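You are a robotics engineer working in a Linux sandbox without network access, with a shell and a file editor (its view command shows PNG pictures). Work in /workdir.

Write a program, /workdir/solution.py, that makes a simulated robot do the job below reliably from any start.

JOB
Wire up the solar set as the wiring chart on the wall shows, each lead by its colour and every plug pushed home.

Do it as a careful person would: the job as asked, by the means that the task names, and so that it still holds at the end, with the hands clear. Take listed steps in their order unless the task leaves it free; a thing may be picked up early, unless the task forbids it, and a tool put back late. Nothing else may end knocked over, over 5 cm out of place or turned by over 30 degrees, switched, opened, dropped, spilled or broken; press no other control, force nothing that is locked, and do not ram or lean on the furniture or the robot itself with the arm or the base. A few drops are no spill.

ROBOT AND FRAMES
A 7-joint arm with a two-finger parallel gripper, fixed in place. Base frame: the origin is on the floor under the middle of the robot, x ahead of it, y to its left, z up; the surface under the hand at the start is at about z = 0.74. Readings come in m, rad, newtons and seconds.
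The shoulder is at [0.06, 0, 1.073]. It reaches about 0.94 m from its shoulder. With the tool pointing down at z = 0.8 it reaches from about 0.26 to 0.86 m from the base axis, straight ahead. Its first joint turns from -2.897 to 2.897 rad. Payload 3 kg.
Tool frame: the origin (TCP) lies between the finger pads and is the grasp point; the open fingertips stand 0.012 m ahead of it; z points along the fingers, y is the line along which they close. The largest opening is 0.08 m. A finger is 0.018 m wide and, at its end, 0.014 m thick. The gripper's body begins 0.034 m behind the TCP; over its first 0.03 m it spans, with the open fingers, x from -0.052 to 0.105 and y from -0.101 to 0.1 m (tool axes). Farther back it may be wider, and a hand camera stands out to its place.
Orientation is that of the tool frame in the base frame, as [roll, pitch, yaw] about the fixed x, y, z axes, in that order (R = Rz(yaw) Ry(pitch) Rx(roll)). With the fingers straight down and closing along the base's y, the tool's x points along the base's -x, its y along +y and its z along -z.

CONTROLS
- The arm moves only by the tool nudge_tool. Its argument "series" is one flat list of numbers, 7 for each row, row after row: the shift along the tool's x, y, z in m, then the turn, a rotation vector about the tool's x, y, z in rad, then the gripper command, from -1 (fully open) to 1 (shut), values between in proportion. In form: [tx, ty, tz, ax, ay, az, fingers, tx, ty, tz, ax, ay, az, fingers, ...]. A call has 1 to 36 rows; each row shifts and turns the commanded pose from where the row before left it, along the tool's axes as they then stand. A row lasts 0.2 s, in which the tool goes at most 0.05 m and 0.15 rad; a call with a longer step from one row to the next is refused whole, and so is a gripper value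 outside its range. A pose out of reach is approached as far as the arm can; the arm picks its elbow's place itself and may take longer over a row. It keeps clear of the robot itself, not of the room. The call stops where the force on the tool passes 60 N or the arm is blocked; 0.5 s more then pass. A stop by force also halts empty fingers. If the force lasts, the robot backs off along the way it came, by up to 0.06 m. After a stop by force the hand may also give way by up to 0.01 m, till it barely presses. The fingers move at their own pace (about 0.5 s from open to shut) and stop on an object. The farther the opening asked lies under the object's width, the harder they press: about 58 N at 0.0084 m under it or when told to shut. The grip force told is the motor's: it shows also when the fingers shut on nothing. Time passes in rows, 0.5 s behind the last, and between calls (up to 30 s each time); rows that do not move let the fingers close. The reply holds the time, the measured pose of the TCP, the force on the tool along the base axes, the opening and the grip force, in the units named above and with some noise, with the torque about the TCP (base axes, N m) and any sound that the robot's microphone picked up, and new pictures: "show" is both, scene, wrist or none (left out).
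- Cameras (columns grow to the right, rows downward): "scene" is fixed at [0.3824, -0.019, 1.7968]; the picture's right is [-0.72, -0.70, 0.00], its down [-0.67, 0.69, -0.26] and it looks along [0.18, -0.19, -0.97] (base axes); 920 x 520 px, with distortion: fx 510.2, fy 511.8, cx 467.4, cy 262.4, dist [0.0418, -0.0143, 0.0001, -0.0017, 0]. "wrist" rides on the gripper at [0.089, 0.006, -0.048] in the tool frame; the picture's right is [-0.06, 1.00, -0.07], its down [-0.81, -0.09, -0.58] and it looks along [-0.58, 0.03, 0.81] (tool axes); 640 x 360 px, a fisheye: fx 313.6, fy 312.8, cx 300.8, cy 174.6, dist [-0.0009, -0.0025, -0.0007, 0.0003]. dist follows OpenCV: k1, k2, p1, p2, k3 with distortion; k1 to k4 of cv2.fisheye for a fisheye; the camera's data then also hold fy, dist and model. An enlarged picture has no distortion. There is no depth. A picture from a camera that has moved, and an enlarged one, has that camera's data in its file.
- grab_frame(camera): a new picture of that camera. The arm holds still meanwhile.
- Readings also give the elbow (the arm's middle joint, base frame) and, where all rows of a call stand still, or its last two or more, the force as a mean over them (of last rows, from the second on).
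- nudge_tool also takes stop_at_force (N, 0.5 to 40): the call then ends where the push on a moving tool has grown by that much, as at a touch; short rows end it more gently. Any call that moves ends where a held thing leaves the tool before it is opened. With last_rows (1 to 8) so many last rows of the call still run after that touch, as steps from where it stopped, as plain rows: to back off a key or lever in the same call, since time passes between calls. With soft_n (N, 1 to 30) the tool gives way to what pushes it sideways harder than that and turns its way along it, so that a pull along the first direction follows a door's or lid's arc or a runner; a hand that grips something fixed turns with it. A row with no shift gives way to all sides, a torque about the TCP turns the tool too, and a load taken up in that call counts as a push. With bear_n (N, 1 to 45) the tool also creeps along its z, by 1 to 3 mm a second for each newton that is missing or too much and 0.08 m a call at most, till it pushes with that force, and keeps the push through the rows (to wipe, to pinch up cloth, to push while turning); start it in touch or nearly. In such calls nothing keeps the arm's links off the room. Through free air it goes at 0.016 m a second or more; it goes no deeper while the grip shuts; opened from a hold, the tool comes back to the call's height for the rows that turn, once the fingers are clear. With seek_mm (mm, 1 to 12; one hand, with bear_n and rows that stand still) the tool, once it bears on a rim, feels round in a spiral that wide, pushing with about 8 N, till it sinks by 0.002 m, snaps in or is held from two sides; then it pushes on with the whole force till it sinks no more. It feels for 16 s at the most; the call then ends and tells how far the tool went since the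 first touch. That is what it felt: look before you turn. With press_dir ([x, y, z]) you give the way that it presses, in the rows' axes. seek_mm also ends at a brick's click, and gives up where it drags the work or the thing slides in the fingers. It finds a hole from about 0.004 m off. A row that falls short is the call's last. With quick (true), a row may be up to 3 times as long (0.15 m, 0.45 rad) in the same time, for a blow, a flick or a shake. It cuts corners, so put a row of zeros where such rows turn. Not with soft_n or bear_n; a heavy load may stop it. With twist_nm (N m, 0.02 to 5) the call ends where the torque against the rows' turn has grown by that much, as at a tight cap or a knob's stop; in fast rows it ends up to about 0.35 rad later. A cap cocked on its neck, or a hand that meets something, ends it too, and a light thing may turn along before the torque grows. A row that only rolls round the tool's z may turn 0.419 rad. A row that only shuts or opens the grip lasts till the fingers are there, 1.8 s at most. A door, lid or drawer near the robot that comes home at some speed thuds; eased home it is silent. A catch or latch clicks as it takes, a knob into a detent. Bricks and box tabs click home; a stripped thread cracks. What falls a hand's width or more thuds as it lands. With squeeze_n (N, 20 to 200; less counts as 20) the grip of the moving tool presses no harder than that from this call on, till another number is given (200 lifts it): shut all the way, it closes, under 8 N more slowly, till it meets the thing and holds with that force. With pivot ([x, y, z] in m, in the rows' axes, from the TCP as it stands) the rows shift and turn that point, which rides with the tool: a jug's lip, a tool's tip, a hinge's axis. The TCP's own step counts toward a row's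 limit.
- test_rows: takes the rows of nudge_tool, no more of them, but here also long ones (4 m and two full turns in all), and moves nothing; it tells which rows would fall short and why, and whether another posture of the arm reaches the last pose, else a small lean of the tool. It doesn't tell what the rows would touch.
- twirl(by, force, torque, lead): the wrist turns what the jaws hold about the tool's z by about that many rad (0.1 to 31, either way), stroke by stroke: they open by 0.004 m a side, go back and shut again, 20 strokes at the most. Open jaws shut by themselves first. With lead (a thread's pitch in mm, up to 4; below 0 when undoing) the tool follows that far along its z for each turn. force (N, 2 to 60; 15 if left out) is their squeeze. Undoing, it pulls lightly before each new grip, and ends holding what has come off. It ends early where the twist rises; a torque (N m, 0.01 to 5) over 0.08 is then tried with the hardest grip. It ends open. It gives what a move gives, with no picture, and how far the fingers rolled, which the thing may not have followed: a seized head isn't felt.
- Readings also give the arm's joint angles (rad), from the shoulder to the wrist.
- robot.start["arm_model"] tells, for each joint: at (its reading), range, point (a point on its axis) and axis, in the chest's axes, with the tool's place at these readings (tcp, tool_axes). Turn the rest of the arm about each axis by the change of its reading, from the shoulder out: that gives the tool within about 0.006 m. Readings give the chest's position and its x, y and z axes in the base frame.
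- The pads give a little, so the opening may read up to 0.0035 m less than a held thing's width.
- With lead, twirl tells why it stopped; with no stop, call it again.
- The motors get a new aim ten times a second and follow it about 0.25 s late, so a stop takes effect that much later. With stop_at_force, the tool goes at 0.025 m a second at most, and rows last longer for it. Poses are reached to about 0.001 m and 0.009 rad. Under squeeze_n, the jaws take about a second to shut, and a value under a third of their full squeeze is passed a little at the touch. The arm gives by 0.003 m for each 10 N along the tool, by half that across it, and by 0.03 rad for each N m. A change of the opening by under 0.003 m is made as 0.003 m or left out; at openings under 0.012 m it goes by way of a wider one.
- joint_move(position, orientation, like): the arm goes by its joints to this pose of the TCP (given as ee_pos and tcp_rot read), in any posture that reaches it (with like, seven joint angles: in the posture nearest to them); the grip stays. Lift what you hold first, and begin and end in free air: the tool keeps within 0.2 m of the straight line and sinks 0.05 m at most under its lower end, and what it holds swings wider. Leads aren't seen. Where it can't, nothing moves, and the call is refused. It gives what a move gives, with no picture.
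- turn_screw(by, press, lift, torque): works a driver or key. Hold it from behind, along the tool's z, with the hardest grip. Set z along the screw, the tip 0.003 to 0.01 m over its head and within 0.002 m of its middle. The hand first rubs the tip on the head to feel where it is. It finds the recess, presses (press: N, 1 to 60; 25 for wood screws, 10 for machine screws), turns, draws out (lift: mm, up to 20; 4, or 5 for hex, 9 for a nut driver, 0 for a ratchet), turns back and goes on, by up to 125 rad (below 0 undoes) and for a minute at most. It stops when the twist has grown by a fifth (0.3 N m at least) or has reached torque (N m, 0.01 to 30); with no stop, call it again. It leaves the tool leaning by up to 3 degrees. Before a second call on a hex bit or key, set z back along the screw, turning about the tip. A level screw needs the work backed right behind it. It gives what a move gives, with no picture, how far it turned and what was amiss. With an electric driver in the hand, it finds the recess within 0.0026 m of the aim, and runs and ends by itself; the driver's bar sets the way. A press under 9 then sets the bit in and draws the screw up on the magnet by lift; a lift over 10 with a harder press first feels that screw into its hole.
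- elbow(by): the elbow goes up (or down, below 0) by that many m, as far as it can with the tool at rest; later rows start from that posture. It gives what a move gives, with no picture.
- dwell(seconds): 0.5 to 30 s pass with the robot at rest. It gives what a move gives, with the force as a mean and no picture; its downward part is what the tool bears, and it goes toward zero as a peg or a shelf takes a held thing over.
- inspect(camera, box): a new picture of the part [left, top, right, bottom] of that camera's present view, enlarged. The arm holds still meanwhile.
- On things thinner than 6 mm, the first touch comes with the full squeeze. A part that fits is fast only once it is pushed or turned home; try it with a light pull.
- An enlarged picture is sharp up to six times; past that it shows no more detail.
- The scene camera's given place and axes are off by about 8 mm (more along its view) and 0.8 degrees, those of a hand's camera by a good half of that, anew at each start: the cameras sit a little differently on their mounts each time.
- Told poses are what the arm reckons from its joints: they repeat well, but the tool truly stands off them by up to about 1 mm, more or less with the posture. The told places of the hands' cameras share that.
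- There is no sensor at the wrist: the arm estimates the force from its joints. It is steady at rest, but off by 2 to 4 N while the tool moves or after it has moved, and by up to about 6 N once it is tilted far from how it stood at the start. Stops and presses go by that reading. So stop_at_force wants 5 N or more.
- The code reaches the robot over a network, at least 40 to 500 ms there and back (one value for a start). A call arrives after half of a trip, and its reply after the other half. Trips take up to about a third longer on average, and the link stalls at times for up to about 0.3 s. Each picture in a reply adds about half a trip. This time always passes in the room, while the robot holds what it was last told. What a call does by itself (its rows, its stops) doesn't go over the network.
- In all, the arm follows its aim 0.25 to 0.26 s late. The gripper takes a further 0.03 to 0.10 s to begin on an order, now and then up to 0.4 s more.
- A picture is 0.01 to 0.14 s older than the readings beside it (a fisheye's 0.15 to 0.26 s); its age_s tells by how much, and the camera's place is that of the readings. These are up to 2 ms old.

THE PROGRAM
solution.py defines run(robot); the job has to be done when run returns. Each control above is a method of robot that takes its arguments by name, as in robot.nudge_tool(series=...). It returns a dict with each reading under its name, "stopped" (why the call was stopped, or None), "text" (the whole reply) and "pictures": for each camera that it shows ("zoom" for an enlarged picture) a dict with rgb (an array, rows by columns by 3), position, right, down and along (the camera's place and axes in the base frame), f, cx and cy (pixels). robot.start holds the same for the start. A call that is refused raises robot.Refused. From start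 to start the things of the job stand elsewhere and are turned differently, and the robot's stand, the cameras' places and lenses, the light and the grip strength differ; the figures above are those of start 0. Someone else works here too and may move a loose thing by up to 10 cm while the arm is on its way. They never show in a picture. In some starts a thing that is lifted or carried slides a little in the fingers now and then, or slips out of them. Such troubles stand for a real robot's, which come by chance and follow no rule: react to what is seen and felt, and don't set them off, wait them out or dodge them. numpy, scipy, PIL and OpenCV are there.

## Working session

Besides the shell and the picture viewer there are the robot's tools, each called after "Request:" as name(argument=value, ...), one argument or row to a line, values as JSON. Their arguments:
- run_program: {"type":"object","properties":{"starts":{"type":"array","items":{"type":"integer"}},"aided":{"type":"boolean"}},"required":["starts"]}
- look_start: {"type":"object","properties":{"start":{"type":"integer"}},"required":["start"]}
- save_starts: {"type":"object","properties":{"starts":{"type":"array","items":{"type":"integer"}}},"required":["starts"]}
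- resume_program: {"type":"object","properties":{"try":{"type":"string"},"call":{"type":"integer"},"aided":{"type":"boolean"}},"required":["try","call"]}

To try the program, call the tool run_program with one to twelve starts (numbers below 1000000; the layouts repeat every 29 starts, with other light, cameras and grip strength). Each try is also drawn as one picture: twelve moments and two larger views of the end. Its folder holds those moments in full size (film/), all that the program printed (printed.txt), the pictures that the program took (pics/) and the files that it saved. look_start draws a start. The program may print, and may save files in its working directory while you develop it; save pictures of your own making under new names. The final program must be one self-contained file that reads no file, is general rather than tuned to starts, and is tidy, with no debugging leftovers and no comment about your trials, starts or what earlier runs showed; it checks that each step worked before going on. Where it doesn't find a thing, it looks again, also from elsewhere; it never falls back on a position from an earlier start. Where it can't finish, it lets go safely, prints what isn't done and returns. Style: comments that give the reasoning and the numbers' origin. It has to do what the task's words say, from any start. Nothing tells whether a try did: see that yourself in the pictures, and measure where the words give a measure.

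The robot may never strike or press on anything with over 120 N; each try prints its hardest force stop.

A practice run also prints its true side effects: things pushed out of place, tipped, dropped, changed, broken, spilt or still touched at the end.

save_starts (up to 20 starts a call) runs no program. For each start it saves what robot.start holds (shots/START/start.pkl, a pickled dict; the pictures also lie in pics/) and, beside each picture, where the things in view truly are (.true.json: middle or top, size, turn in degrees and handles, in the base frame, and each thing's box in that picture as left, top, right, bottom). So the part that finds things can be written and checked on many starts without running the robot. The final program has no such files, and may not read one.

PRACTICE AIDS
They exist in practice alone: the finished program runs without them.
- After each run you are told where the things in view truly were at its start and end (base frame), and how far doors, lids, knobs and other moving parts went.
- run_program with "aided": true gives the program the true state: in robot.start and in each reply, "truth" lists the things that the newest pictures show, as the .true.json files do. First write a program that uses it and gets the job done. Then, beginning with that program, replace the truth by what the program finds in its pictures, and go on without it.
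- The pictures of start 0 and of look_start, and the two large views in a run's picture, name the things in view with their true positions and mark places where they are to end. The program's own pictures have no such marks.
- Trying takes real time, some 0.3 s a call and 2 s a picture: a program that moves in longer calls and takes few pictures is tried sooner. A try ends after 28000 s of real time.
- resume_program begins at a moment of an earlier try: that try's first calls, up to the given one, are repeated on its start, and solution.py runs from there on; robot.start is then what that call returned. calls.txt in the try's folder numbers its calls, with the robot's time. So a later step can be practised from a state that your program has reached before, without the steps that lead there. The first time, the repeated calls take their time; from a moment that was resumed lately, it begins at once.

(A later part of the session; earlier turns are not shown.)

```bash
cd /workdir/dev; ls; wc -l src/*.py; cat src/60_job.py
```

```text
ba0.py
bench.pkl
build.sh
coarse.py
e1.py
e2.py
e3.py
e4.py
ex1.py
ex2.py
ex3.py
ex4.py
ex5.py
ex6.py
ex7.py
ex8.py
ex9.py
held.py
lay.py
lib0.py
mkres.py
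mont.py
pads.py
rep.py
seq.py
src
src_v1
src_v2
summ.py
t1.py
t10.py
t11.py
t12.py
t13.py
t2.py
t3.py
t4.py
t5.py
t6.py
t7.py
t8.py
t9.py
util.py
x_survey.npy
x_surveyz.npy
  126 src/10_base.py
   14 src/15_dev.py
  175 src/20_hand.py
  141 src/30_bench.py
  206 src/40_sight.py
   54 src/50_room.py
  574 src/60_job.py
 1290 total


# ---------------------------------------------------------------- the job

# At this tilt the block on the hand's front stays behind the plug's face and the camera above the bench.
TILT = 28 * DEG
GRIP_BACK = 0.029  # from the plug's face back to the TCP
GRIP_HEIGHT = 0.017  # of the TCP, with the fingertips just above the bench
CARRY_HEIGHT = 0.08  # the fingertips pass over the plugs in their sockets and the cords that hang from them
TRAVEL_HEIGHT = 0.3  # the hand passes over all devices
LOOK_DOWN = attitude(0, -15 * DEG)  # brings the bench under the camera into its picture
FINGER_SPAN = 0.023  # from the TCP to the outside of an open fingertip
PAD_GIVE = 0.0013  # by this the opening reads less than a held plug's width
PINCH = 0.003  # the opening that holds a cord without wedging it into the pads
FULL_PUSH = 45  # the tightest fits take 42 N
ARM_GIVE = 0.0003  # m for each N


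def at_height(pose, height):
    return np.r_[pose[0][:2], height], pose[1]


def times_at(log, colour, place):
    """How often a log of (colour, place) has that lead at about that place."""
    return sum(c == colour and np.linalg.norm((p - place)[:2]) < 0.015 for c, p in log)


class Job:
    """Looks, does one step and looks again, so that whatever slipped or was moved is seen anew."""

    def __init__(self, hand):
        self.hand = hand
        self.sockets = self.size = self.wiring = self.plan = self.room = None
        self.home = set()  # sockets whose plug has snapped home and stayed there
        self.filled = {}  # socket: colour of the plug seen in it
        self.ends = {}  # colour: its loose ends, from left to right
        self.grips = []  # (colour, place) of all grips so far
        self.failures = []  # and of those that came to nothing
        self.cleared = Counter()  # socket: how often plugs were moved out of the way for it

    def find_bench(self):
        hand = self.hand
        view = hand.view(hand.robot.start["pictures"]["scene"], on_wrist=False)
        hand.go(at_height(hand.aim, max(hand.place[2], 1.14)))  # 0.4 m above the work
        for aside in (0, 0.25, -0.5, 0):  # the arm may hide the bench from the scene camera
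            score, origin, heading = spot_bench(view, 0.74)
            if score > 1.2:
                hand.shift_frame(origin, heading)
                return self.withdraw()
            hand.nudge(aside * LEFT)
            view = hand.look("scene")
        raise Setback("the solar set was not found")

    def rise(self):
        """Takes the empty hand up and away from the devices, looking and feeling for a cord that hangs on it."""
        hand = self.hand
        for last_try in (False, False, False, True):
            if hand.place[2] > TRAVEL_HEIGHT - 0.01:
                return
            # Straight up is best. A wrist at the end of its bend needs a new lean, or a step back first.
            (x, y, z), axes = hand.aim
            ways = [((np.array([x - back, y, max(z, 0.12)]), axes @ turn(bool(back) * lean * DEG * LEFT)),
                     (np.array([min(x - back, -0.12), y, TRAVEL_HEIGHT]), axes @ turn(lean * DEG * LEFT)))
                    for back in (0, 0.06) for lean in (0, -20, 20)]
            halfway, top = next((way for way in ways if hand.can_follow(*way)), ways[3])
            felt = hand.snags(halfway)
            hand.set_gap(OPEN)
            seen = not last_try and hand.cord_on_pads()
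            if felt or seen or hand.snags(top):
                trace("  CAUGHT", felt, seen, hand.place, hand.force)  #DEV
                self.shed()
                if last_try:
                    raise Setback("the hand is caught in a cord")

    def shed(self):
        """Gets rid of a cord that hangs on a pad. Lying slack it keeps its direction, so a finger
        that is turned by over a right angle comes out from under it."""
        hand = self.hand
        heading = np.arctan2(-hand.axes[0, 1], hand.axes[1, 1])
        low = np.array([-0.16, np.clip(hand.place[1], -0.3, 0.3), 0.03]), attitude(heading, 0)
        hand.move(at_height(low, max(hand.place[2] - 0.04, CARRY_HEIGHT)), low, stop_at_force=7)
        hand.set_gap(0.08)
        hand.snags((hand.aim[0], attitude(heading - np.copysign(110 * DEG, heading), 0)))

    def withdraw(self, aside=0.0):
        """Takes the empty hand to where it overlooks the bench."""
        hand = self.hand
        self.rise()
        lookout = np.array([-0.25, aside, 0.42]), LOOK_DOWN
        if not hand.swing_to(*lookout):
            hand.move(lookout, speed=0.1)
        hand.rest()

    # ------------------------------------------------------------ looking

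    def overlook(self, aside):
        """Maps the whole bench. Gives the sockets in which the right plug is seen."""
        self.withdraw(aside)
        views = [self.hand.zoom(np.array([[-0.34, y, 0], [0.03, y, 0], [-0.2, y + 0.18, 0], [-0.2, y - 0.18, 0]]))
                 for y in (0.31, 0, -0.31)]
        self.plan = Plan(views, self.size, (-0.35, -BENCH_SIDE), (0.04, BENCH_SIDE), 0.001)
        self.views = views  #DEV
        return {n for colour, pair in self.wiring.items() for n in pair if self.plan.socket_colour(self.sockets[n]) == colour}

    def locate_leads(self, seen):
        # A plug that twice could not be pressed home only leans at its socket, and counts as loose.
        self.filled = {n: colour for colour, pair in self.wiring.items() for n in pair
                       if n in self.home or (n in seen and times_at(self.failures, colour, self.sockets[n]) < 2)}
        self.ends = {colour: self.loose_ends(colour) for colour in COLOURS}
        self.room = Room(self.sockets, self.size, self.filled)
        self.filled = dict(sorted(self.filled.items())); views = self.views  #DEV
        n = keep("over", views=views, size=self.size, S=self.sockets, home=self.home, failures=self.failures, grips=self.grips, cleared=self.cleared, origin=self.hand.origin, frame=self.hand.frame, mount=self.hand.mount_error)  #DEV
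        trace(f"\n== k{n} t={self.hand.reading['time_s']:.0f}", "".join((self.filled[i][0].upper() if i in self.home else self.filled[i][0]) if i in self.filled and i in seen else "?" if i in self.home else "." for i in range(8)), "out", [round(float(self.plan.sticks_out(c, self.sockets[i])) * 1000) for i, c in self.filled.items()], " ".join(c[0] + "(%d,%d" % tuple(p.place[:2] * 1000) + (")" if p.heading is None else ",%d,%.2f)" % (p.heading / DEG, p.misfit)) for c, v in self.ends.items() for p in v))  #DEV

    def anchors(self, colour):
        """The middles of a lead's plugs that are in sockets."""
        return [self.sockets[n] - PLUG_LENGTH / 2 * AHEAD for n, seen in self.filled.items() if seen == colour]

    def loose_ends(self, colour):
        fixed = [self.plan.onto_map(anchor) for anchor in self.anchors(colour)]
        count = len(self.open_sockets(colour))
        if count == 0:
            return []
        ends = [plug for plug in self.plan.plugs(colour)
                if all(np.linalg.norm(plug.place - place) > 0.015 for place in fixed)][:count]
        if len(ends) < count:
            line = self.plan.cord(colour, next(iter(fixed + [end.place for end in ends]), None))
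            if line is not None:
                ends += [End(line[-1]), End(line[0])][:count - len(ends)]
        # Left and right are told 0.06 m behind the plugs, as these may lie crossed.
        return sorted(ends, key=lambda end: 0.06 * np.sin(end.heading or 0) - end.place[1])

    def open_sockets(self, colour):
        return [n for n in self.wiring[colour] if n not in self.filled]

    def close_up(self, spot):
        """A fine map round a spot, from as nearly overhead as the wall allows."""
        hand = self.hand
        shoulder = (hand.kinematics.points[0] - hand.origin) @ hand.frame
        reach = np.array([min(spot[0] + 0.07, -0.08), np.clip(spot[1], -0.33, 0.33)]) - shoulder[:2]
        reach *= min(1, 0.69 / np.linalg.norm(reach))  # farther out the elbow is nearly straight
        hand.go((np.r_[shoulder[:2] + reach, TRAVEL_HEIGHT], attitude(0, -8 * DEG)))
        hand.rest()
        view = hand.zoom(spot + 0.06 * np.array([AHEAD, -AHEAD, LEFT, -LEFT]))
        keep("close", view=view, size=self.size, spot=spot)  #DEV
        return Plan([view], self.size, spot - 0.06, spot + 0.06, 0.0005)

    # ------------------------------------------------------------ planning a plug's way to its socket

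    def fingers_fit(self, plan, colour, pose, spare, span=FINGER_SPAN):
        """Whether the open fingers come down on bare bench, with no other lead between them."""
        place, axes = pose
        tip = np.r_[(place + 0.01 * axes[:, 2])[:2], CORD_WIDTH]
        along, across = np.mgrid[-1:1:13j, -1:1:37j] * np.reshape([0.007 + spare, span + spare], (2, 1, 1))
        points = tip + along[..., None] * np.cross(axes[:, 1], UP) + across[..., None] * axes[:, 1]
        return not any(plan.read(mask, points[abs(across) > OPEN / 2 + 0.002] if other == colour else points).any()
                       for other, mask in plan.masks.items())

    def grip_on(self, plug):
        place = plug.place + (self.size * PLUG_LENGTH / 2 - GRIP_BACK) * level(plug.heading)
        return at_height((place, attitude(plug.heading, TILT)), GRIP_HEIGHT)

    def cornered(self, end, spare=0.005):
        """Whether a plug is hidden, or lies where the hand has no room or reach to take it for plugging in."""
        return end.heading is None or not (self.room.allows(self.grip_on(end), spare=spare)
                                           and self.hand.reaches(*self.grip_on(end)))

    def home_pose(self, number, roll, back=0.0, above=0.011):
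        """The hand's pose with its plug so far back from home. The TCP is so far above the
        plug's axis, and may be rolled about it, as the pin is round."""
        return self.sockets[number] + above * turn(roll * AHEAD) @ UP - (GRIP_BACK + back) * AHEAD, attitude(0, TILT, roll)

    def roll_for(self, number):
        """The least roll with which the arm can push into a socket."""
        for roll in np.array([0, -12, 12, -24, 24]) * DEG:
            if self.hand.reaches(*self.home_pose(number, roll, -0.02)):
                return roll
        return 0.0

    def route(self, plan, colour, plug, number, spare):
        """Clear poses from the grip on a plug to just before a socket, or None."""
        if self.cornered(plug, spare) or not self.fingers_fit(plan, colour, grip := self.grip_on(plug), spare):
            return None
        roll = self.roll_for(number)
        # On a long way the lead is dragged along, which is done well away from the other plugs.
        far = abs(plug.place[1] - self.sockets[number, 1]) > 0.2
        for back in (0.13, 0.17) if far else (0.05, 0.1, 0.15):
            poses = [grip, at_height(grip, CARRY_HEIGHT), at_height(self.home_pose(number, roll, back), CARRY_HEIGHT),
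                     self.home_pose(number, roll, 0.02)]
            if self.room.allows(*poses, spare=spare):
                return poses
        return None

    # ------------------------------------------------------------ planning a tug

    def free_space(self, colour, points):
        """How far the points are from the other leads."""
        others = np.any([mask for other, mask in self.plan.masks.items() if other != colour], 0)
        return self.plan.read(ndimage.distance_transform_edt(~others), points) * self.plan.step

    def shade(self, number, points):
        """How deep the points lie in the area that a socket's cord will bar to the fingers: 0.04 m round
        the 0.15 m for which it hangs in the air. Between sockets close together it never comes down."""
        pair = self.sockets[next(pair for pair in self.wiring.values() if number in pair), 1]
        span = pair if np.ptp(pair) < 0.2 else self.sockets[[number], 1]
        return 0.04 - np.hypot(np.maximum(abs(points[..., 1] - span.mean()) - np.ptp(span) / 2, 0),
                               np.maximum(-0.15 - points[..., 0], 0))

    def tug_goals(self, colour, end, number, line, index, avoid):
        """Where the cord's point of that index had best be drawn, the best first: places, each with
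        the plug as it will lie then. The shade of the sockets to avoid is no place for it."""
        spot, length = line[index], CORD_STEP * index
        stiff = end.heading is not None and length < 0.06  # so short an end turns with the hand
        x, y, heading = (axis.ravel() for axis in np.meshgrid(
            np.arange(-0.23, -0.1, 0.015), np.arange(-0.36, 0.37, 0.01), np.array([-70, -35, 0, 35, 70]) * DEG if stiff else 0))
        goals = np.c_[x, y, np.full_like(x, spot[2])]
        if not stiff:  # a longer one trails behind
            heading = np.arctan2(*(line[0] - goals).T[1::-1])
        pointing = np.c_[np.cos(heading), np.sin(heading), 0 * x]
        plugs = goals + length * pointing
        drawn = np.linalg.norm(plugs - line[0], axis=1) if stiff else np.linalg.norm(line[0] - goals, axis=1) - length
        way = np.linalg.norm(goals - spot, axis=1)

        # Drawn far by its middle, a lead folds up; and one that is plugged in must keep some slack.
        # The traced line cuts loops short, but each lead is at least 0.2 m longer than its sockets are apart.
        allowed = (drawn > 0.02) & (way < (0.25 if stiff else 0.17))
        whole = max(CORD_STEP * len(line), np.ptp(self.sockets[self.wiring[colour], 1]) + 0.2)
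        for anchor in self.anchors(colour):
            allowed &= np.linalg.norm(goals - anchor, axis=1) < whole - length - 0.05

        # The merit is in metres. The plug should come to lie mid-bench with room for both fingers, ...
        aside = np.cross(pointing, UP)
        needed = np.array([plugs + 0.01 * pointing, *(plugs - 0.01 * pointing + side * aside for side in (-0.018, 0.018))])
        staying = line[min(index + 25, len(line) - 1):]  # farther than 0.125 m from the grip, the cord hardly moves
        merit = 6 * np.minimum(self.free_space(colour, needed), cKDTree(staying).query(needed)[0]).min(0).clip(0, 0.025)
        merit -= 3 * np.maximum(abs(plugs[:, :2] - [-0.16, 0]) - [0.06, 0.33], 0).sum(1)
        merit -= 5 * np.max([0 * x, *(self.shade(n, plugs) + 0.015 for n in avoid)], 0)
        # ... after a short tug, towards its socket, that really moves it; a hidden one may be far in.
        merit += 2 * np.minimum(drawn, 0.12 if end.heading is None else 0.04)
        merit -= 0.5 * way + 0.2 * abs(plugs[:, 1] - self.sockets[number, 1])
< truncated lines 295-352 >
...--------------------- choosing the next step

    def pairings(self, colour, tidy):
        """Which ends may go to which sockets now. Left goes to left, and to be tidy neither end
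        is taken past the other, since that may twist the lead into a loop."""
        pairs = list(zip(self.ends[colour], self.open_sockets(colour)))
        if len(pairs) < 2 or not tidy:
            return pairs
        (left, left_socket), (right, right_socket) = pairs
        room = self.sockets[left_socket, 1] - right.place[1], left.place[1] - self.sockets[right_socket, 1]
        return [pair for pair, apart in zip(pairs, room) if apart >= min(0.07, max(room))]

    def cost(self, colour, end, number):
        """In metres. Leads that lie by their sockets come first, and one that is begun is finished. It is
        begun at its easier end, so that it cannot bunch up when the other is drawn out. Leads that cross
        over are laid on top, but their cornered plugs are got out while all still lies flat."""
        way = abs(end.place[1] - self.sockets[number, 1])
        if len(self.ends[colour]) == 2:
            if not self.cornered(end):
                way += 0.3
            elif way > 0.2 and not self.filled:
                way -= 0.5
            else:
                way += 0.5 if end.heading is None else 0.35
        return way + 0.05 * sum(c == colour for c, _ in self.failures)

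    def next_step(self, tidy=True, choosy=True):
        """The best thing to do now: the lead's colour, where it is taken, and the action. Or None."""
        for number, colour in self.filled.items():
            if number not in self.home:
                return colour, self.sockets[number], partial(self.press, colour, number)
        order = sorted(((colour, *pair) for colour in COLOURS for pair in self.pairings(colour, tidy)),
                       key=lambda task: self.cost(*task))

        def tug_step(rank):
            colour = order[rank][0]
            poses = self.tug_route(*order[rank], [n for other, _, n in order[:rank] if other != colour], choosy)
            return poses and (colour, poses[0][0], partial(self.tug, poses))

        for rank, (colour, end, number) in enumerate(order):
            if times_at(self.failures, colour, end.place) or not self.route(self.plan, colour, end, number, 0.005):
                if step := tug_step(rank):
                    return step
                continue
            for later in range(rank + 1, len(order)):  # a plug that this cord would cover is moved away first
                other, other_end, _ = order[later]
                if (other != colour and self.cleared[number] < 2 and self.shade(number, other_end.place) > 0
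                        and (step := tug_step(later))):
                    self.cleared[number] += 1
                    trace("clear")  #DEV
                    return step
            return colour, end.place, partial(self.plug_in, colour, end, number)
        return None

    # ------------------------------------------------------------ acting

    def come_down(self, poses):
        """Brings the open hand to just above the first pose, in a posture that gets through all of them."""
        hand = self.hand
        hand.gap = OPEN
        place, axes = poses[0]
        above = [at_height(poses[0], height) for height in (0.24, place[2] + 0.085, place[2] + 0.03)]
        perch = np.array([-0.2, 0.7 * place[1], 0.38]), axes
        for swing in (None, 0, 1, -1):
            if swing is not None:
                trace("swing", swing)  #DEV
                hand.move((perch[0], hand.aim[1]))
                hand.swing_to(*perch, swing)
            if self.room.allows(hand.aim, *above) and hand.can_follow(*above, *poses):
                # Near the shoulder the elbow may take another way than was foretold, so it is asked again.
                if hand.move(*above[:2], speed=0.15) and hand.can_follow(above[2], *poses):
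                    return hand.go(above[2], speed=0.05)
                hand.go(above[0], speed=0.15)
        raise Setback("the arm cannot follow the way")

    def touch_down(self, grip, spare):
        """Feels for the bench with the fingertips and lifts them just clear. They may stand higher by the spare."""
        hand = self.hand
        if hand.move(at_height(grip, GRIP_HEIGHT + 0.003), speed=0.015, stop_at_force=7):
            hand.move(at_height(grip, GRIP_HEIGHT - 0.008), speed=0.004, stop_at_force=6)
        if hand.place[2] > GRIP_HEIGHT + spare:
            raise Setback("the hand came down on something")
        hand.nudge(0.0008 * UP)

    def tug(self, poses):
        hand = self.hand
        self.come_down(poses)
        self.touch_down(poses[0], spare=0.007)
        if poses[0][0][2] > max(GRIP_HEIGHT, hand.aim[0][2]):
            hand.go(poses[0])
        hand.set_gap(PINCH)
        hand.rest()  # the fingers overshoot on a thin cord, and take a moment to come back
        trace("  tug grip", hand.place, hand.opening, hand.reading["grip_force"])  #DEV
        hand.go(*poses[1:3], stop_at_force=SNAG_FORCE)
        trace("  tug end", hand.opening, hand.reading["grip_force"])  #DEV
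        self.let_go()

    def plug_in(self, colour, end, number):
        hand = self.hand
        trace("plug_in", colour, end.place[:2], round(end.heading / DEG), "->", number)  #DEV
        plan = self.close_up(end.place)
        plugs = [plug for plug in plan.plugs(colour) if np.linalg.norm(plug.place - end.place) < 0.025]
        poses = plugs and self.route(plan, colour, plugs[0], number, spare=0.002)
        trace("  close", [((p.place - end.place)[:2].round(4) * 1000, round((p.heading - end.heading) / DEG), round(float(p.misfit), 2)) for p in plugs])  #DEV
        if not poses:
            raise Setback("seen from close by, the plug cannot be taken")
        roll = self.roll_for(number)
        self.come_down([*poses, self.home_pose(number, roll, -0.015)])
        self.touch_down(poses[0], spare=0.003)
        hand.set_gap(0)
        back = (poses[0][0] - hand.place) @ level(plugs[0].heading)
        above = hand.place[2] - (hand.opening + PAD_GIVE) / 2  # a square body is as tall as it is wide
        trace("  grip", ((hand.place - poses[0][0]) * 1000).round(1), "open", round((hand.opening - self.size * PLUG_WIDTH) * 1000, 1), "roll", round(roll / DEG), hand.reading["joint angles"])  #DEV
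        self.check_grip()
        hand.go(*poses[1:3], stop_at_force=SNAG_FORCE)
        with self.at_socket(colour, number):
            hand.go(self.home_pose(number, roll, 0.02, above), stop_at_force=SNAG_FORCE)
            self.check_grip()
            self.held()  #DEV
            self.insert(*self.home_pose(number, roll, back, above))

    def held(self):  #DEV
        hand = self.hand  #DEV
        keep("held", view=hand.zoom(hand.place + np.array([[0, .025, .015], [0, -.025, -.035]]) @ attitude(0, TILT) @ hand.axes.T), place=hand.place, axes=hand.axes, size=self.size)  #DEV

    def check_grip(self):
        # A body that its cord has rolled onto an edge is up to a fifth wider.
        if not 0.88 < (self.hand.opening + PAD_GIVE) / (self.size * PLUG_WIDTH) < 1.25:
            raise Setback("the fingers do not hold the plug's body")

    def push(self, home):
        """Pushes the held plug in steps of about 7 N, till it snaps home or gets no farther. The arm
        also gives sideways under the load, which would jam the pin, so the aim yields to that force.
        False if the pin has only met the socket's rim."""
        hand = self.hand
        step = 0.002 * AHEAD
        unloaded = hand.lean(step * (hand.place[0] < home[0] - PIN_LENGTH))
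        depths, full = [], 0
        log = []  #DEV
        while len(depths) < 30 and full < 3 and "snap" not in hand.heard:
            force = hand.lean(step) - unloaded
            load, sideways, depth = -force[0], force * [0, 1, 1], hand.place[0] - home[0]
            log.append("%.1f:%d/%d" % (depth * 1000, load, np.linalg.norm(sideways)))  #DEV
            if depth > 0.006:  # the plug slides in the fingers
                break
            if load > 5 or depths:
                depths.append(depth)
                full += load > FULL_PUSH
                if load > 22 and depth < -0.55 * PIN_LENGTH and depth - depths[0] < 0.001:
                    trace("    push rim", ((hand.place - home) * 1000).round(1), *log)  #DEV
                    return False
                step = ARM_GIVE * sideways + AHEAD * (0 if load > FULL_PUSH else 0.002 if np.linalg.norm(sideways) < 3 else 0.0007)
        trace("    push", hand.heard or "stuck", max(int(x.split(":")[1].split("/")[0]) for x in log), ((hand.place - home) * 1000).round(1), *log)  #DEV
        return True

    def insert(self, home, axes):
        hand = self.hand
        # The socket's mouth takes the pin from 1.6 mm off, so seven aims cover 3 mm all round.
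        ring = [0.0022 * turn(angle * DEG * AHEAD) @ UP for angle in (180, 0, 120, 300, 240, 60)]
        for offset in (0 * UP, *ring):
            hand.go((home + offset - (PIN_LENGTH + 0.006) * AHEAD, axes), speed=0.01)
            hand.settle()
            if self.push(home):
                return
            hand.move((hand.place - 0.005 * AHEAD, axes), speed=0.015)

    def press(self, colour, number):
        """Takes hold of a plug that sticks in its socket but is not known to be home, and pushes it."""
        hand = self.hand
        trace("press", number)  #DEV
        home, axes = self.home_pose(number, self.roll_for(number))
        grip = home - np.clip(self.plan.sticks_out(colour, self.sockets[number]), 0, PIN_LENGTH) * AHEAD, axes
        self.come_down([grip, (home + 0.015 * AHEAD, axes)])
        hand.go(grip, speed=0.015, stop_at_force=7)
        hand.settle()
        hand.set_gap(0)
        self.check_grip()
        with self.at_socket(colour, number):
            self.push(home)

    @contextmanager
    def at_socket(self, colour, number):
        """Ends the work at a socket. A plug that has snapped home is let go; any other is brought
        over a free spot, since once set down it lies level for a new grip."""
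        hand = self.hand
        try:
            yield
        except Setback as setback:
            trace("  at socket:", setback)  #DEV
            pass
        hand.move((hand.place, hand.aim[1]), speed=0.02)  # takes the push off, or the hand would spring forward
        if "snap" in hand.heard:
            hand.set_gap(OPEN)
            self.home.add(number)
            return
        hand.move((np.r_[min(hand.place[0], -GRIP_BACK - 0.035), hand.place[1:]], hand.aim[1]), speed=0.01)
        if hand.heard: trace("  HEARD back", hand.heard)  #DEV
        hand.heard = ""  # a pop at this point tells nothing about the other plugs
        spots = np.array([[x, hand.place[1] + y, 0] for x in (-0.11, -0.14, -0.17) for y in (0, 0.03, -0.03)])
        spot = spots[np.minimum(self.free_space(colour, spots + 0.01 * AHEAD), 0.04).argmax()]
        hand.move(at_height((spot, attitude(0, TILT)), CARRY_HEIGHT), stop_at_force=SNAG_FORCE)
        raise Setback("the plug did not go home")

    def let_go(self):
        """Sets down whatever is held. A cord is let go at the sockets' height, the highest at which
        cords hang: pressed lower, it could spring up between the fingers and onto a pad."""
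        hand = self.hand
        if hand.gap < OPEN and hand.opening > 0.0005:
            while not self.room.allows(at_height(hand.aim, GRIP_HEIGHT), spare=0.002) and hand.place[0] > -0.2:
                if not hand.nudge(-0.02 * AHEAD, stop_at_force=SNAG_FORCE):
                    break
            height = SOCKET_HEIGHT + 0.005 if hand.opening < CORD_WIDTH else GRIP_HEIGHT + 0.002
            hand.move(at_height(hand.aim, height), speed=0.02, stop_at_force=6)
        hand.set_gap(OPEN)

    # ------------------------------------------------------------ the whole

    def take_stock(self):
        """Looks the bench over and gives the next step, or None when all is done or nothing helps."""
        before, popped = self.plan, "pop" in self.hand.heard
        unseen = set(self.home)
        for aside in (0, 0.15, -0.15):  # what is missed from one place is looked for from others
            seen = self.overlook(aside)
            unseen -= seen
            if popped and self.home and not unseen:  # a plug was pulled loose, but still hangs in its socket
                self.home.remove(max(self.home, key=lambda n: self.plan.sticks_out(self.filled[n], self.sockets[n])
                                     - before.sticks_out(self.filled[n], self.sockets[n])))
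                popped = False
            self.locate_leads(seen)
            if unseen:
                continue
            if len(self.home) == len(self.sockets):
                return None
            # Only the devices really hide a plug.
            missed = [colour for colour, ends in self.ends.items() if len(self.open_sockets(colour))
                      > sum(end.heading is not None or end.place[0] > -0.03 for end in ends)]
            if not missed and (step := self.next_step()):
                return step
            last = self.grips and self.grips[-1][0]
            if not aside and last in missed and not self.anchors(last) and all(e.heading is None for e in self.ends[last]):
                trace("  CAUGHT missing")  #DEV
                self.shed()  # a lead that is gone from the bench may hang on the hand
        self.home -= unseen
        self.locate_leads(seen)
        return self.next_step() or self.next_step(tidy=False) or self.next_step(tidy=False, choosy=False)

    def work(self):
        hand = self.hand
        self.find_bench()
        self.sockets, self.size = survey(hand)
        self.wiring = read_chart(hand)
        trace("sockets", self.sockets.T * 1000, self.wiring, "frame", hand.origin, hand.frame[:2, 0])  #DEV
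        while (step := self.take_stock()) and len(self.grips) < 60:  # four times the grips that the job takes
            colour, place, action = step
            self.grips.append((colour, place))
            hand.heard = ""
            try:
                action()
            except Setback as setback:
                trace("  SETBACK", setback, self.hand.place, self.hand.force, self.hand.opening)  #DEV
                self.failures.append((colour, place))
                self.let_go()
            self.rise()
            if self.hand.heard not in ("", "snap"): trace("  HEARD", self.hand.heard)  #DEV


def run(robot):
    job = Job(Hand(robot))
    try:
        job.work()
    except (Setback, robot.Refused) as trouble:
        print(f"Had to stop: {trouble}.")
        with suppress(Setback, robot.Refused):
            job.let_go()
            job.rise()
    missing = [name for number, name in enumerate(SOCKET_NAMES) if number not in job.home]
    print(f"Not done: no plug is home in {', '.join(missing)}." if missing else "All eight plugs are home.")
```

```bash
cd /workdir/dev; cat src/10_base.py src/15_dev.py src/20_hand.py
```

```text
import itertools
from collections import Counter
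from contextlib import contextmanager, suppress
from dataclasses import dataclass
from functools import partial

import cv2
import numpy as np
from scipy import ndimage
from scipy.optimize import least_squares
from scipy.sparse import csgraph
from scipy.spatial import cKDTree
from scipy.spatial.transform import Rotation

AHEAD, LEFT, UP = np.eye(3)
DEG = np.pi / 180


# ---------------------------------------------------------------- geometry

def unit(v):
    return v / np.linalg.norm(v, axis=-1, keepdims=True)


def wrap(angle):
    return (angle + np.pi) % (2 * np.pi) - np.pi


def turn(vector):
    """The matrix of a rotation vector."""
    return cv2.Rodrigues(np.array(vector, float))[0]


def turn_vector(matrix):
    return Rotation.from_matrix(matrix).as_rotvec()


def level(heading):
    """The level unit vector of a heading."""
    return np.array([np.cos(heading), np.sin(heading), 0.0])


def attitude(heading, tilt, roll=0.0):
    """Tool axes with the camera at the rear: the fingers point down, swung by
    tilt towards the heading and then rolled about it."""
    return turn(heading * UP) @ turn(roll * AHEAD) @ turn(-tilt * LEFT) @ np.diag([-1.0, 1.0, -1.0])


class View:
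    """A picture, with its camera's lens, place and axes (right, down, along)."""

    def __init__(self, picture):
        self.rgb = np.asarray(picture["rgb"], np.float32)
        self.place = np.array(picture["position"], float)
        u, _, vt = np.linalg.svd(np.array([picture[k] for k in ("right", "down", "along")], float).T)
        self.axes = u @ vt
        self.focal = np.array([picture["f"], picture.get("fy", picture["f"])], float)
        self.centre = np.array([picture["cx"], picture["cy"]], float)
        self.dist = picture.get("dist")
        self.fisheye = picture.get("model") == "fisheye"

    def project(self, points):
        x, y, z = np.moveaxis((points - self.place) @ self.axes, -1, 0)
        if self.fisheye:
            radius = np.hypot(x, y) + 1e-12
            angle = np.arctan2(radius, z)
            gain = angle * np.polyval([*self.dist[::-1], 1], angle ** 2) / radius
            a, b = x * gain, y * gain
        else:
            z = np.maximum(z, 1e-3)
            a, b = x / z, y / z
            if self.dist is not None:
                k1, k2, p1, p2, k3 = self.dist
                r2 = np.minimum(a * a + b * b, 2.5)  # the polynomial folds back outside the picture
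                gain = np.polyval([k3, k2, k1, 1], r2)
                a, b = (a * gain + 2 * p1 * a * b + p2 * (r2 + 2 * a * a),
                        b * gain + 2 * p2 * a * b + p1 * (r2 + 2 * b * b))
        return np.stack([a, b], -1) * self.focal + self.centre

    def margin(self, points):
        """How many pixels inside the picture the points are."""
        pixels = self.project(points)
        return np.minimum(pixels, np.array(self.rgb.shape[1::-1]) - 1 - pixels).min(-1)

    def colours(self, grid):
        """The colours seen at a grid of points (rows by columns by 3)."""
        return cv2.remap(self.rgb, self.project(grid).astype(np.float32), None, cv2.INTER_LINEAR)


class Kinematics:
    """The arm's own model, in the base frame."""

    def __init__(self, start):
        model = start["arm_model"]
        chest, axes = np.array(start["chest position"]), np.array(start["chest axes"])
        self.rest = np.array(model["at"])
        self.low, self.high = np.array(model["range"]).T
        self.points = np.array(model["point"]) @ axes + chest
        self.joint_axes = unit(np.array(model["axis"]) @ axes)
        self.tcp = np.array(model["tcp"]) @ axes + chest
        self.tool = (np.array(model["tool_axes"]) @ axes).T

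    def forward(self, joints):
        rotation, shift = np.eye(3), np.zeros(3)
        points, axes = np.empty((7, 3)), np.empty((7, 3))
        for i, angle in enumerate(joints - self.rest):
            points[i], axes[i] = rotation @ self.points[i] + shift, rotation @ self.joint_axes[i]
            rotation = rotation @ turn(angle * self.joint_axes[i])
            shift = points[i] - rotation @ self.points[i]
        return rotation @ self.tcp + shift, rotation @ self.tool, points, axes

    def solve(self, place, axes, swing=0.0):
        """Joint angles for a pose, or None. The search sets out with the elbow
        up (swing 0), out to the right (1) or out to the left (-1)."""
        bearing = np.arctan2(*(place - self.points[0])[1::-1])
        twist = wrap(bearing - np.arctan2(-axes[0, 1], axes[1, 1]))
        joints = np.array([bearing - 0.7 * swing, 0.7, 0.7 * swing, 1.9, -0.9 * swing, 0.7, twist + 0.7 * swing])
        for _ in range(80):
            tcp, tool, points, joint_axes = self.forward(joints)
            error = np.r_[place - tcp, 0.3 * turn_vector(axes @ tool.T)]
            if np.linalg.norm(error) < 5e-4:
                return joints
            jacobian = np.r_[np.cross(joint_axes, tcp - points).T, 0.3 * joint_axes.T]
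            step = jacobian.T @ np.linalg.solve(jacobian @ jacobian.T + 5e-4 * np.eye(6), error)
            joints = np.clip(joints + step * min(1, 0.3 / abs(step).max()), self.low + 0.1, self.high - 0.1)
        return None
import pickle, copy, time  #DEV
np.set_printoptions(precision=4, suppress=True, linewidth=200)  #DEV
_kept = [0]  #DEV
def trace(*a): print(*a, file=open("trace.txt", "a"))  #DEV
def _pack(v):  #DEV
    if isinstance(v, View):  #DEV
        d = dict(v.__dict__); d["rgb"] = cv2.imencode(".png", v.rgb.astype(np.uint8))[1]; return ("View", d)  #DEV
    if isinstance(v, list): return [_pack(x) for x in v]  #DEV
    if hasattr(v, "__dataclass_fields__"): return (type(v).__name__, dict(v.__dict__))  #DEV
    return v  #DEV
def keep(tag, **k):  #DEV
    _kept[0] += 1  #DEV
    pickle.dump({a: _pack(b) for a, b in k.items()}, open(f"k{_kept[0]:03d}_{tag}.pkl", "wb"))  #DEV
    return _kept[0]  #DEV


# ---------------------------------------------------------------- the robot

SNAG_FORCE = 12  # three times the force estimate's error in motion


class Setback(Exception):
    """A step did not work out; the caller makes the hand safe and looks again."""


class Hand:
    """Moves and looks. All poses are in the bench frame, once that is set."""

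    def __init__(self, robot):
        self.robot = robot
        self.kinematics = Kinematics(robot.start)
        self.origin, self.frame = np.zeros(3), np.eye(3)
        self.mount_error = np.zeros(6)  # shift and turn of the wrist camera, in tool axes
        self.gap = 0.08  # the opening asked of the fingers
        self.reading = robot.start
        self.heard = ""
        self.aim = self.place, self.axes
        self.lens = View(robot.start["pictures"]["wrist"])
        self.lens.place = (self.lens.place - self.place) @ self.axes
        self.lens.axes = self.axes.T @ self.lens.axes

    @property
    def place(self):
        return (np.array(self.reading["ee_pos"]) - self.origin) @ self.frame

    @property
    def axes(self):
        return self.frame.T @ Rotation.from_euler("xyz", self.reading["tcp_rot"]).as_matrix()

    @property
    def force(self):
        return np.array(self.reading.get("mean force", self.reading["contact_force"])) @ self.frame

    @property
    def opening(self):
        return self.reading["opening"]

    def shift_frame(self, origin, heading):
        """Goes over to the frame that has this origin and heading in the present one."""
        spin = turn(heading * UP)
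        self.origin, self.frame = self.origin + self.frame @ origin, self.frame @ spin
        self.aim = (self.aim[0] - origin) @ spin, spin.T @ self.aim[1]

    def posture(self, place, axes, swing=0.0):
        return self.kinematics.solve(self.origin + self.frame @ place, self.frame @ axes, swing)

    def reaches(self, place, axes):
        return any(self.posture(place, axes, swing) is not None for swing in (0, 1, -1))

    def rows(self, poses, speed):
        """Rows of 0.2 s that lead from the commanded pose straight through the poses."""
        place, axes = self.aim
        fingers = 1 - self.gap / 0.04
        rows = []
        for goal, goal_axes in poses:
            shift, spin = goal - place, turn_vector(axes.T @ goal_axes)
            count = max(1, int(np.ceil(max(np.linalg.norm(shift) / (0.2 * speed), np.linalg.norm(spin) / 0.12))))
            for _ in range(count):
                rows.append([float(v) for v in (*(shift @ axes / count), *(spin / count), fingers)])
                axes = axes @ turn(spin / count)
            place = goal
        return rows

    def can_follow(self, *poses):
        """Whether the arm gets through the poses from its present posture."""
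        series = []
        for (place, axes), (goal, goal_axes) in zip((self.aim, *poses), poses):
            series += [*((goal - place) @ axes), *turn_vector(axes.T @ goal_axes), 0]
        verdict = self.robot.test_rows(series=[float(v) for v in series])["text"]
        if "fall short" in verdict: trace("test_rows:", verdict[:400], self.reading["joint angles"])  #DEV
        return "fall short" not in verdict

    def move(self, *poses, speed=0.2, **options):
        """Goes through the poses (place, axes). False if the arm stopped or fell short."""
        rows = self.rows(poses, speed)
        for first in range(0, len(rows), 36):
            self.reading = self.robot.nudge_tool(series=sum(rows[first:first + 36], []), **options)
            self.heard += str(self.reading.get("heard", ""))
            if self.reading["stopped"] or "out of reach" in self.reading["text"]:
                "as was asked" in str(self.reading["stopped"]) or trace("move:", self.reading["stopped"], [x for x in self.reading["text"].split("\n") if "reach" in x], self.reading["joint angles"])  #DEV
                self.aim = self.place, self.axes
                return False
        self.aim = poses[-1]
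        return True

    def go(self, *poses, **options):
        """A move that has to arrive."""
        if not self.move(*poses, **options):
            raise Setback(self.reading["stopped"] or "a pose is out of reach")

    def nudge(self, shift, **options):
        return self.move((self.aim[0] + shift, self.aim[1]), **options)

    def snags(self, pose):
        """Goes gently towards a pose; True if something held the hand back."""
        self.move(pose, stop_at_force=SNAG_FORCE)
        return bool(self.reading["stopped"])

    def rest(self):
        """Stands still, which lets the arm settle and gives the force as a mean."""
        self.move(self.aim, self.aim)

    def settle(self):
        """Takes out the error, up to a few mm, with which the arm has reached its aim."""
        self.rest()
        aim = self.aim
        if self.nudge(aim[0] - self.place):
            self.aim = aim

    def lean(self, shift):
        """A small, slow step, and the mean force that is felt at its end."""
        self.go(*[(self.aim[0] + shift, self.aim[1])] * 3, speed=0.012)
        return self.force

    def set_gap(self, gap):
        self.gap = gap
        self.rest()

    def swing_to(self, place, axes, swing=0.0):
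        """Goes by the joints into a fresh posture, which unwinds the wrist. Free air only."""
        like = self.posture(place, axes, swing)
        if like is None:
            return False
        try:
            self.reading = self.robot.joint_move(
                position=(self.origin + self.frame @ place).tolist(),
                orientation=Rotation.from_matrix(self.frame @ axes).as_euler("xyz").tolist(), like=like.tolist())
        except self.robot.Refused:
            trace("joint_move refused")  #DEV
            return False
        self.aim = self.place, self.axes
        return not self.reading["stopped"]

    def view(self, picture, on_wrist=True):
        view = View(picture)
        view.place, view.axes = (view.place - self.origin) @ self.frame, self.frame.T @ view.axes
        if on_wrist:
            view.place = view.place + self.axes @ self.mount_error[:3]
            view.axes = turn(self.axes @ self.mount_error[3:]) @ view.axes
        return view

    def look(self, camera="wrist"):
        return self.view(self.robot.grab_frame(camera=camera)["pictures"][camera], camera == "wrist")

    def zoom(self, points):
        """An enlarged wrist picture that takes in the points, as far as the camera sees them."""
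        size = np.array(self.lens.rgb.shape[1::-1])
        pixels = self.lens.project((points - self.place) @ self.axes - self.mount_error[:3])
        low = np.clip(pixels.min(0), 0, size - 40)
        high = np.clip(pixels.max(0), low + 40, size)
        reply = self.robot.inspect(camera="wrist", box=[int(v) for v in (*low, *high)])
        return self.view(reply["pictures"]["zoom"])

    def cord_on_pads(self):
        """Whether a cord hangs on the ledge that the top of each pad makes, and so hides some of
        the nearly black pads. These are 18 by 8 by 15 mm, and are looked for within 2 mm of their place."""
        y, way = np.meshgrid(self.opening / 2 + np.linspace(0.0006, 0.0072, 12), np.linspace(-0.016, 0.014, 40))
        x, z = 0.009 + np.minimum(way, 0), -0.0055 + np.maximum(way, 0)  # over the ledge, then down the face
        pads = self.place + np.hstack([np.dstack([x, y, z]), np.dstack([x, -y, z])]) @ self.axes.T
        view = self.zoom(np.concatenate([pads + self.axes @ [0, edge, edge] for edge in (-0.005, 0.005)]).reshape(-1, 3))
        hidden = []
        for shift in itertools.product([0], np.linspace(-0.002, 0.002, 11), np.linspace(-0.002, 0.002, 5)):
            colours = view.colours(pads + self.axes @ shift) + 10  # the offset calms the grain
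            ratio = colours / np.maximum(*(np.median(side, (0, 1)) for side in np.split(colours, 2)))
            tinted = ratio.max(2) > np.maximum(1.6 * ratio.min(2), 0.8)
            hidden.append(np.mean(tinted | (ratio.min(2) > 2.3)))  # direct light makes a pad only twice as bright
        n = keep("pads", view=view, place=self.place, axes=self.axes, opening=self.opening, share=min(hidden))  #DEV
        if min(hidden) > 0.01: trace("  pads", n, min(hidden))  #DEV
        return min(hidden) > 0.03
```

```bash
cd /workdir/dev; sed -n 236,310p src/60_job.py; cat src/50_room.py
```

```text
        merit -= 3 * np.maximum(abs(plugs[:, :2] - [-0.16, 0]) - [0.06, 0.33], 0).sum(1)
        merit -= 5 * np.max([0 * x, *(self.shade(n, plugs) + 0.015 for n in avoid)], 0)
        # ... after a short tug, towards its socket, that really moves it; a hidden one may be far in.
        merit += 2 * np.minimum(drawn, 0.12 if end.heading is None else 0.04)
        merit -= 0.5 * way + 0.2 * abs(plugs[:, 1] - self.sockets[number, 1])
        # Its cord should bend little, stay on the bench and make no loop round the other end.
        merit += 0.03 * (pointing * (AHEAD + unit(goals - staying[0]))).sum(1)
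        merit -= 2 * np.maximum(BENCH_FRONT - (goals - 0.06 * pointing)[:, 0], 0)
        side = 1 if number == self.wiring[colour][0] else -1
        merit -= 2 * np.clip(0.08 - side * (plugs[:, 1] - line[-1, 1]), 0, 0.1)
        # Loose leads that are laid over each other in turn get plaited.
        track = np.linspace(spot, goals, 80)
        for other, mask in self.plan.masks.items():
            if other != colour and self.ends[other]:
                merit -= 0.06 * self.plan.read(mask, track).any(0)

        best = [(goals[n], End(plugs[n], heading[n])) for n in np.argsort(-merit) if allowed[n]][:150]
        if stiff:  # the plug's pose is known, so it can be put where it is easy to take
            yield from ((goal, plug) for goal, plug in best if self.room.allows(self.grip_on(plug), spare=0.01)
                        and self.hand.posture(*self.grip_on(plug)) is not None)
        yield from best[:20]

    def tug_grips(self, colour, end, line, choosy):
        """The grips on a lead that there is room for, from its end on: index along the line, where
        the end points once the pads have aligned it, the hand's heading and tilt, and its pose.
        Unless choosy, a grip may take another cord along."""
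        near, far = range(1, min(12, len(line) - 3), 2), range(13, len(line) - 3, 2)
        # A plug's body is three cords tall, so the fingertips can close on it above cords that lie flat.
        raised = [] if end.heading is None else [1, 0]
        hanging = any(self.shade(n, end.place) > 0 for n in self.filled)
        kinds = [(near, 0, FINGER_SPAN), (raised, CORD_WIDTH, OPEN / 2 if hanging else 0), (far, 0, FINGER_SPAN)]
        for index, lift, span in [(n, *kind) for indices, *kind in (kinds if choosy else kinds[1:]) for n in indices]:
            spot = line[index]
            if (spot[0] < BENCH_FRONT + 0.004 or times_at(self.failures, colour, spot) > (index < 3)
                    or times_at(self.grips, colour, spot) > 1 + (index < 3)):
                continue
            on_body = end.heading is not None and index < 3
            outward = end.heading if on_body else np.arctan2(*(line[max(index - 2, 0)] - line[index + 2])[1::-1])
            for skew, tilt in itertools.product(np.array([0, 180, 25, -25, 205, 155]) * DEG, (10 * DEG, TILT)):
                heading = wrap(outward + skew)
                grip = at_height((spot - 0.004 * level(heading), attitude(heading, tilt)), GRIP_HEIGHT + lift)
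                if (abs(heading) < 125 * DEG and (not choosy or self.fingers_fit(self.plan, colour, grip, 0.004, span))
                        and self.room.allows(grip, spare=0.007) and self.hand.reaches(*grip)):
                    yield index, heading + np.pi * (np.cos(skew) < 0), heading, tilt, grip

    def tug_route(self, colour, end, number, avoid, choosy):
        """Poses that draw an end into the open, or None."""
        others = [*map(self.plan.onto_map, self.anchors(colour)), *(e.place for e in self.ends[colour] if e is not end)]
        line = self.plan.cord(colour, end.place, next(iter(others), None))
        if line is None:
            return None
        for index, outward, heading, tilt, grip in self.tug_grips(colour, end, line, choosy):
            limit = (100 if index < 12 else 35) * DEG  # a long end would be slung round
            for place, plug in self.tug_goals(colour, end, number, line, index, avoid):
                swing = np.clip(wrap(plug.heading - outward), -limit, limit)
                goal = at_height((place, attitude(heading + swing, tilt)), GRIP_HEIGHT)
                poses = [grip, at_height(grip, CARRY_HEIGHT), at_height(goal, CARRY_HEIGHT), goal]
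                if abs(heading + swing) < 125 * DEG and self.room.allows(*poses) and self.hand.reaches(*goal):
                    trace("tug", colour, "end", line[0, :2].round(3), "index", str(index) + "h" * bool(grip[0][2] > GRIP_HEIGHT) + "B" * (not choosy), "spot", line[index, :2].round(3), "goal", place[:2], (np.array([outward, heading, tilt, swing]) / DEG).round(), "avoid", avoid)  #DEV
                    return poses
        return None

    # ------------------------------------------------------------ choosing the next step

    def pairings(self, colour, tidy):
        """Which ends may go to which sockets now. Left goes to left, and to be tidy neither end
        is taken past the other, since that may twist the lead into a loop."""
        pairs = list(zip(self.ends[colour], self.open_sockets(colour)))
        if len(pairs) < 2 or not tidy:
            return pairs
        (left, left_socket), (right, right_socket) = pairs
        room = self.sockets[left_socket, 1] - right.place[1], left.place[1] - self.sockets[right_socket, 1]
        return [pair for pair, apart in zip(pairs, room) if apart >= min(0.07, max(room))]

    def cost(self, colour, end, number):


# ---------------------------------------------------------------- room for the hand

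def box_points(x, y, z):
    """Points at most 12 mm apart on the faces of a box, given by its three ranges."""
    ticks = [np.linspace(low, high, int(np.ceil(abs(high - low) / 0.012)) + 1) for low, high in (x, y, z)]
    points = np.array(list(itertools.product(*ticks)))
    return points[((points == points[0]) | (points == points[-1])).any(1)]


OPEN = 0.024  # the opening for all grips: 5 mm to spare on either side of a plug
# The hand in tool axes: fingers, body, the block on its front, camera, flange and wrist.
HULL = np.concatenate([box_points(*box) for box in (
    ((-0.009, 0.009), (-0.026, 0.026), (-0.01, 0.012)), ((-0.01, 0.01), (-0.039, 0.039), (-0.034, -0.012)),
    ((-0.022, 0.022), (-0.104, 0.104), (-0.06, -0.034)), ((-0.03, 0.03), (-0.104, 0.104), (-0.11, -0.06)),
    ((-0.052, -0.03), (-0.018, 0.018), (-0.082, -0.046)), ((0.07, 0.105), (-0.018, 0.018), (-0.085, -0.05)),
    ((-0.044, 0.044), (-0.09, 0.044), (-0.155, -0.11)), ((-0.06, 0.06), (-0.06, 0.06), (-0.3, -0.155)))])

# The devices at their nominal size, as boxes standing on the bench: the sockets that they are
# centred on, then front, back, half width and top.
DEVICES = [([0], 0, 0.04, 0.034, 0.067), ([0], 0.05, 0.17, 0.095, 0.26), ([1], 0, 0.062, 0.031, 0.135),
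           ([3, 4], 0, 0.07, 0.094, 0.112), ([6], 0, 0.062, 0.031, 0.067), ([6], 0.004, 0.06, 0.051, 0.175),
           ([7], -0.001, 0.07, 0.078, 0.102)]


class Room:
    """What the hand has to keep clear of, as boxes in the bench frame."""

    def __init__(self, sockets, size, filled):
        boxes = [([0.16, -1, -1], [1, 1, 1])]  # the wall
        # Other people's things stand on the tables to either side.
        boxes += [([-0.4, BENCH_SIDE + 0.02, -1], [1, 1, 0.32]), ([-0.4, -1, -1], [1, -BENCH_SIDE - 0.015, 0.32])]
        for numbers, *shape in DEVICES:
            front, back, half_width, top = size * np.array(shape)
            y = sockets[numbers, 1].mean()
            boxes.append(([front, y - half_width, -1], [back, y + half_width, top]))
        # A plug in its socket counts with the first centimetre of its cord; the rest gives way.
        boxes += [(sockets[n] - [0.052, 0.007, 1], sockets[n] + [0, 0.007, 0.005]) for n in filled]
        self.low, self.high = np.array(boxes).transpose(1, 0, 2)[:, :, None]

    def clearance(self, place, axes):
        points = place + HULL @ axes.T
        return np.maximum(self.low - points, points - self.high).max(2).min()

    def allows(self, *poses, spare=0.004):
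        """Whether the hand stays clear in the poses and on the straight ways between them."""
        for (place, axes), (goal, goal_axes) in zip(poses, poses[1:]):
            spin = turn_vector(axes.T @ goal_axes)
            count = int(np.linalg.norm(goal - place) / 0.02 + np.linalg.norm(spin) / 0.2) + 1
            for share in np.arange(count) / count:
                if self.clearance(place + share * (goal - place), axes @ turn(share * spin)) < spare:
                    return False
        return self.clearance(*poses[-1]) >= spare
```

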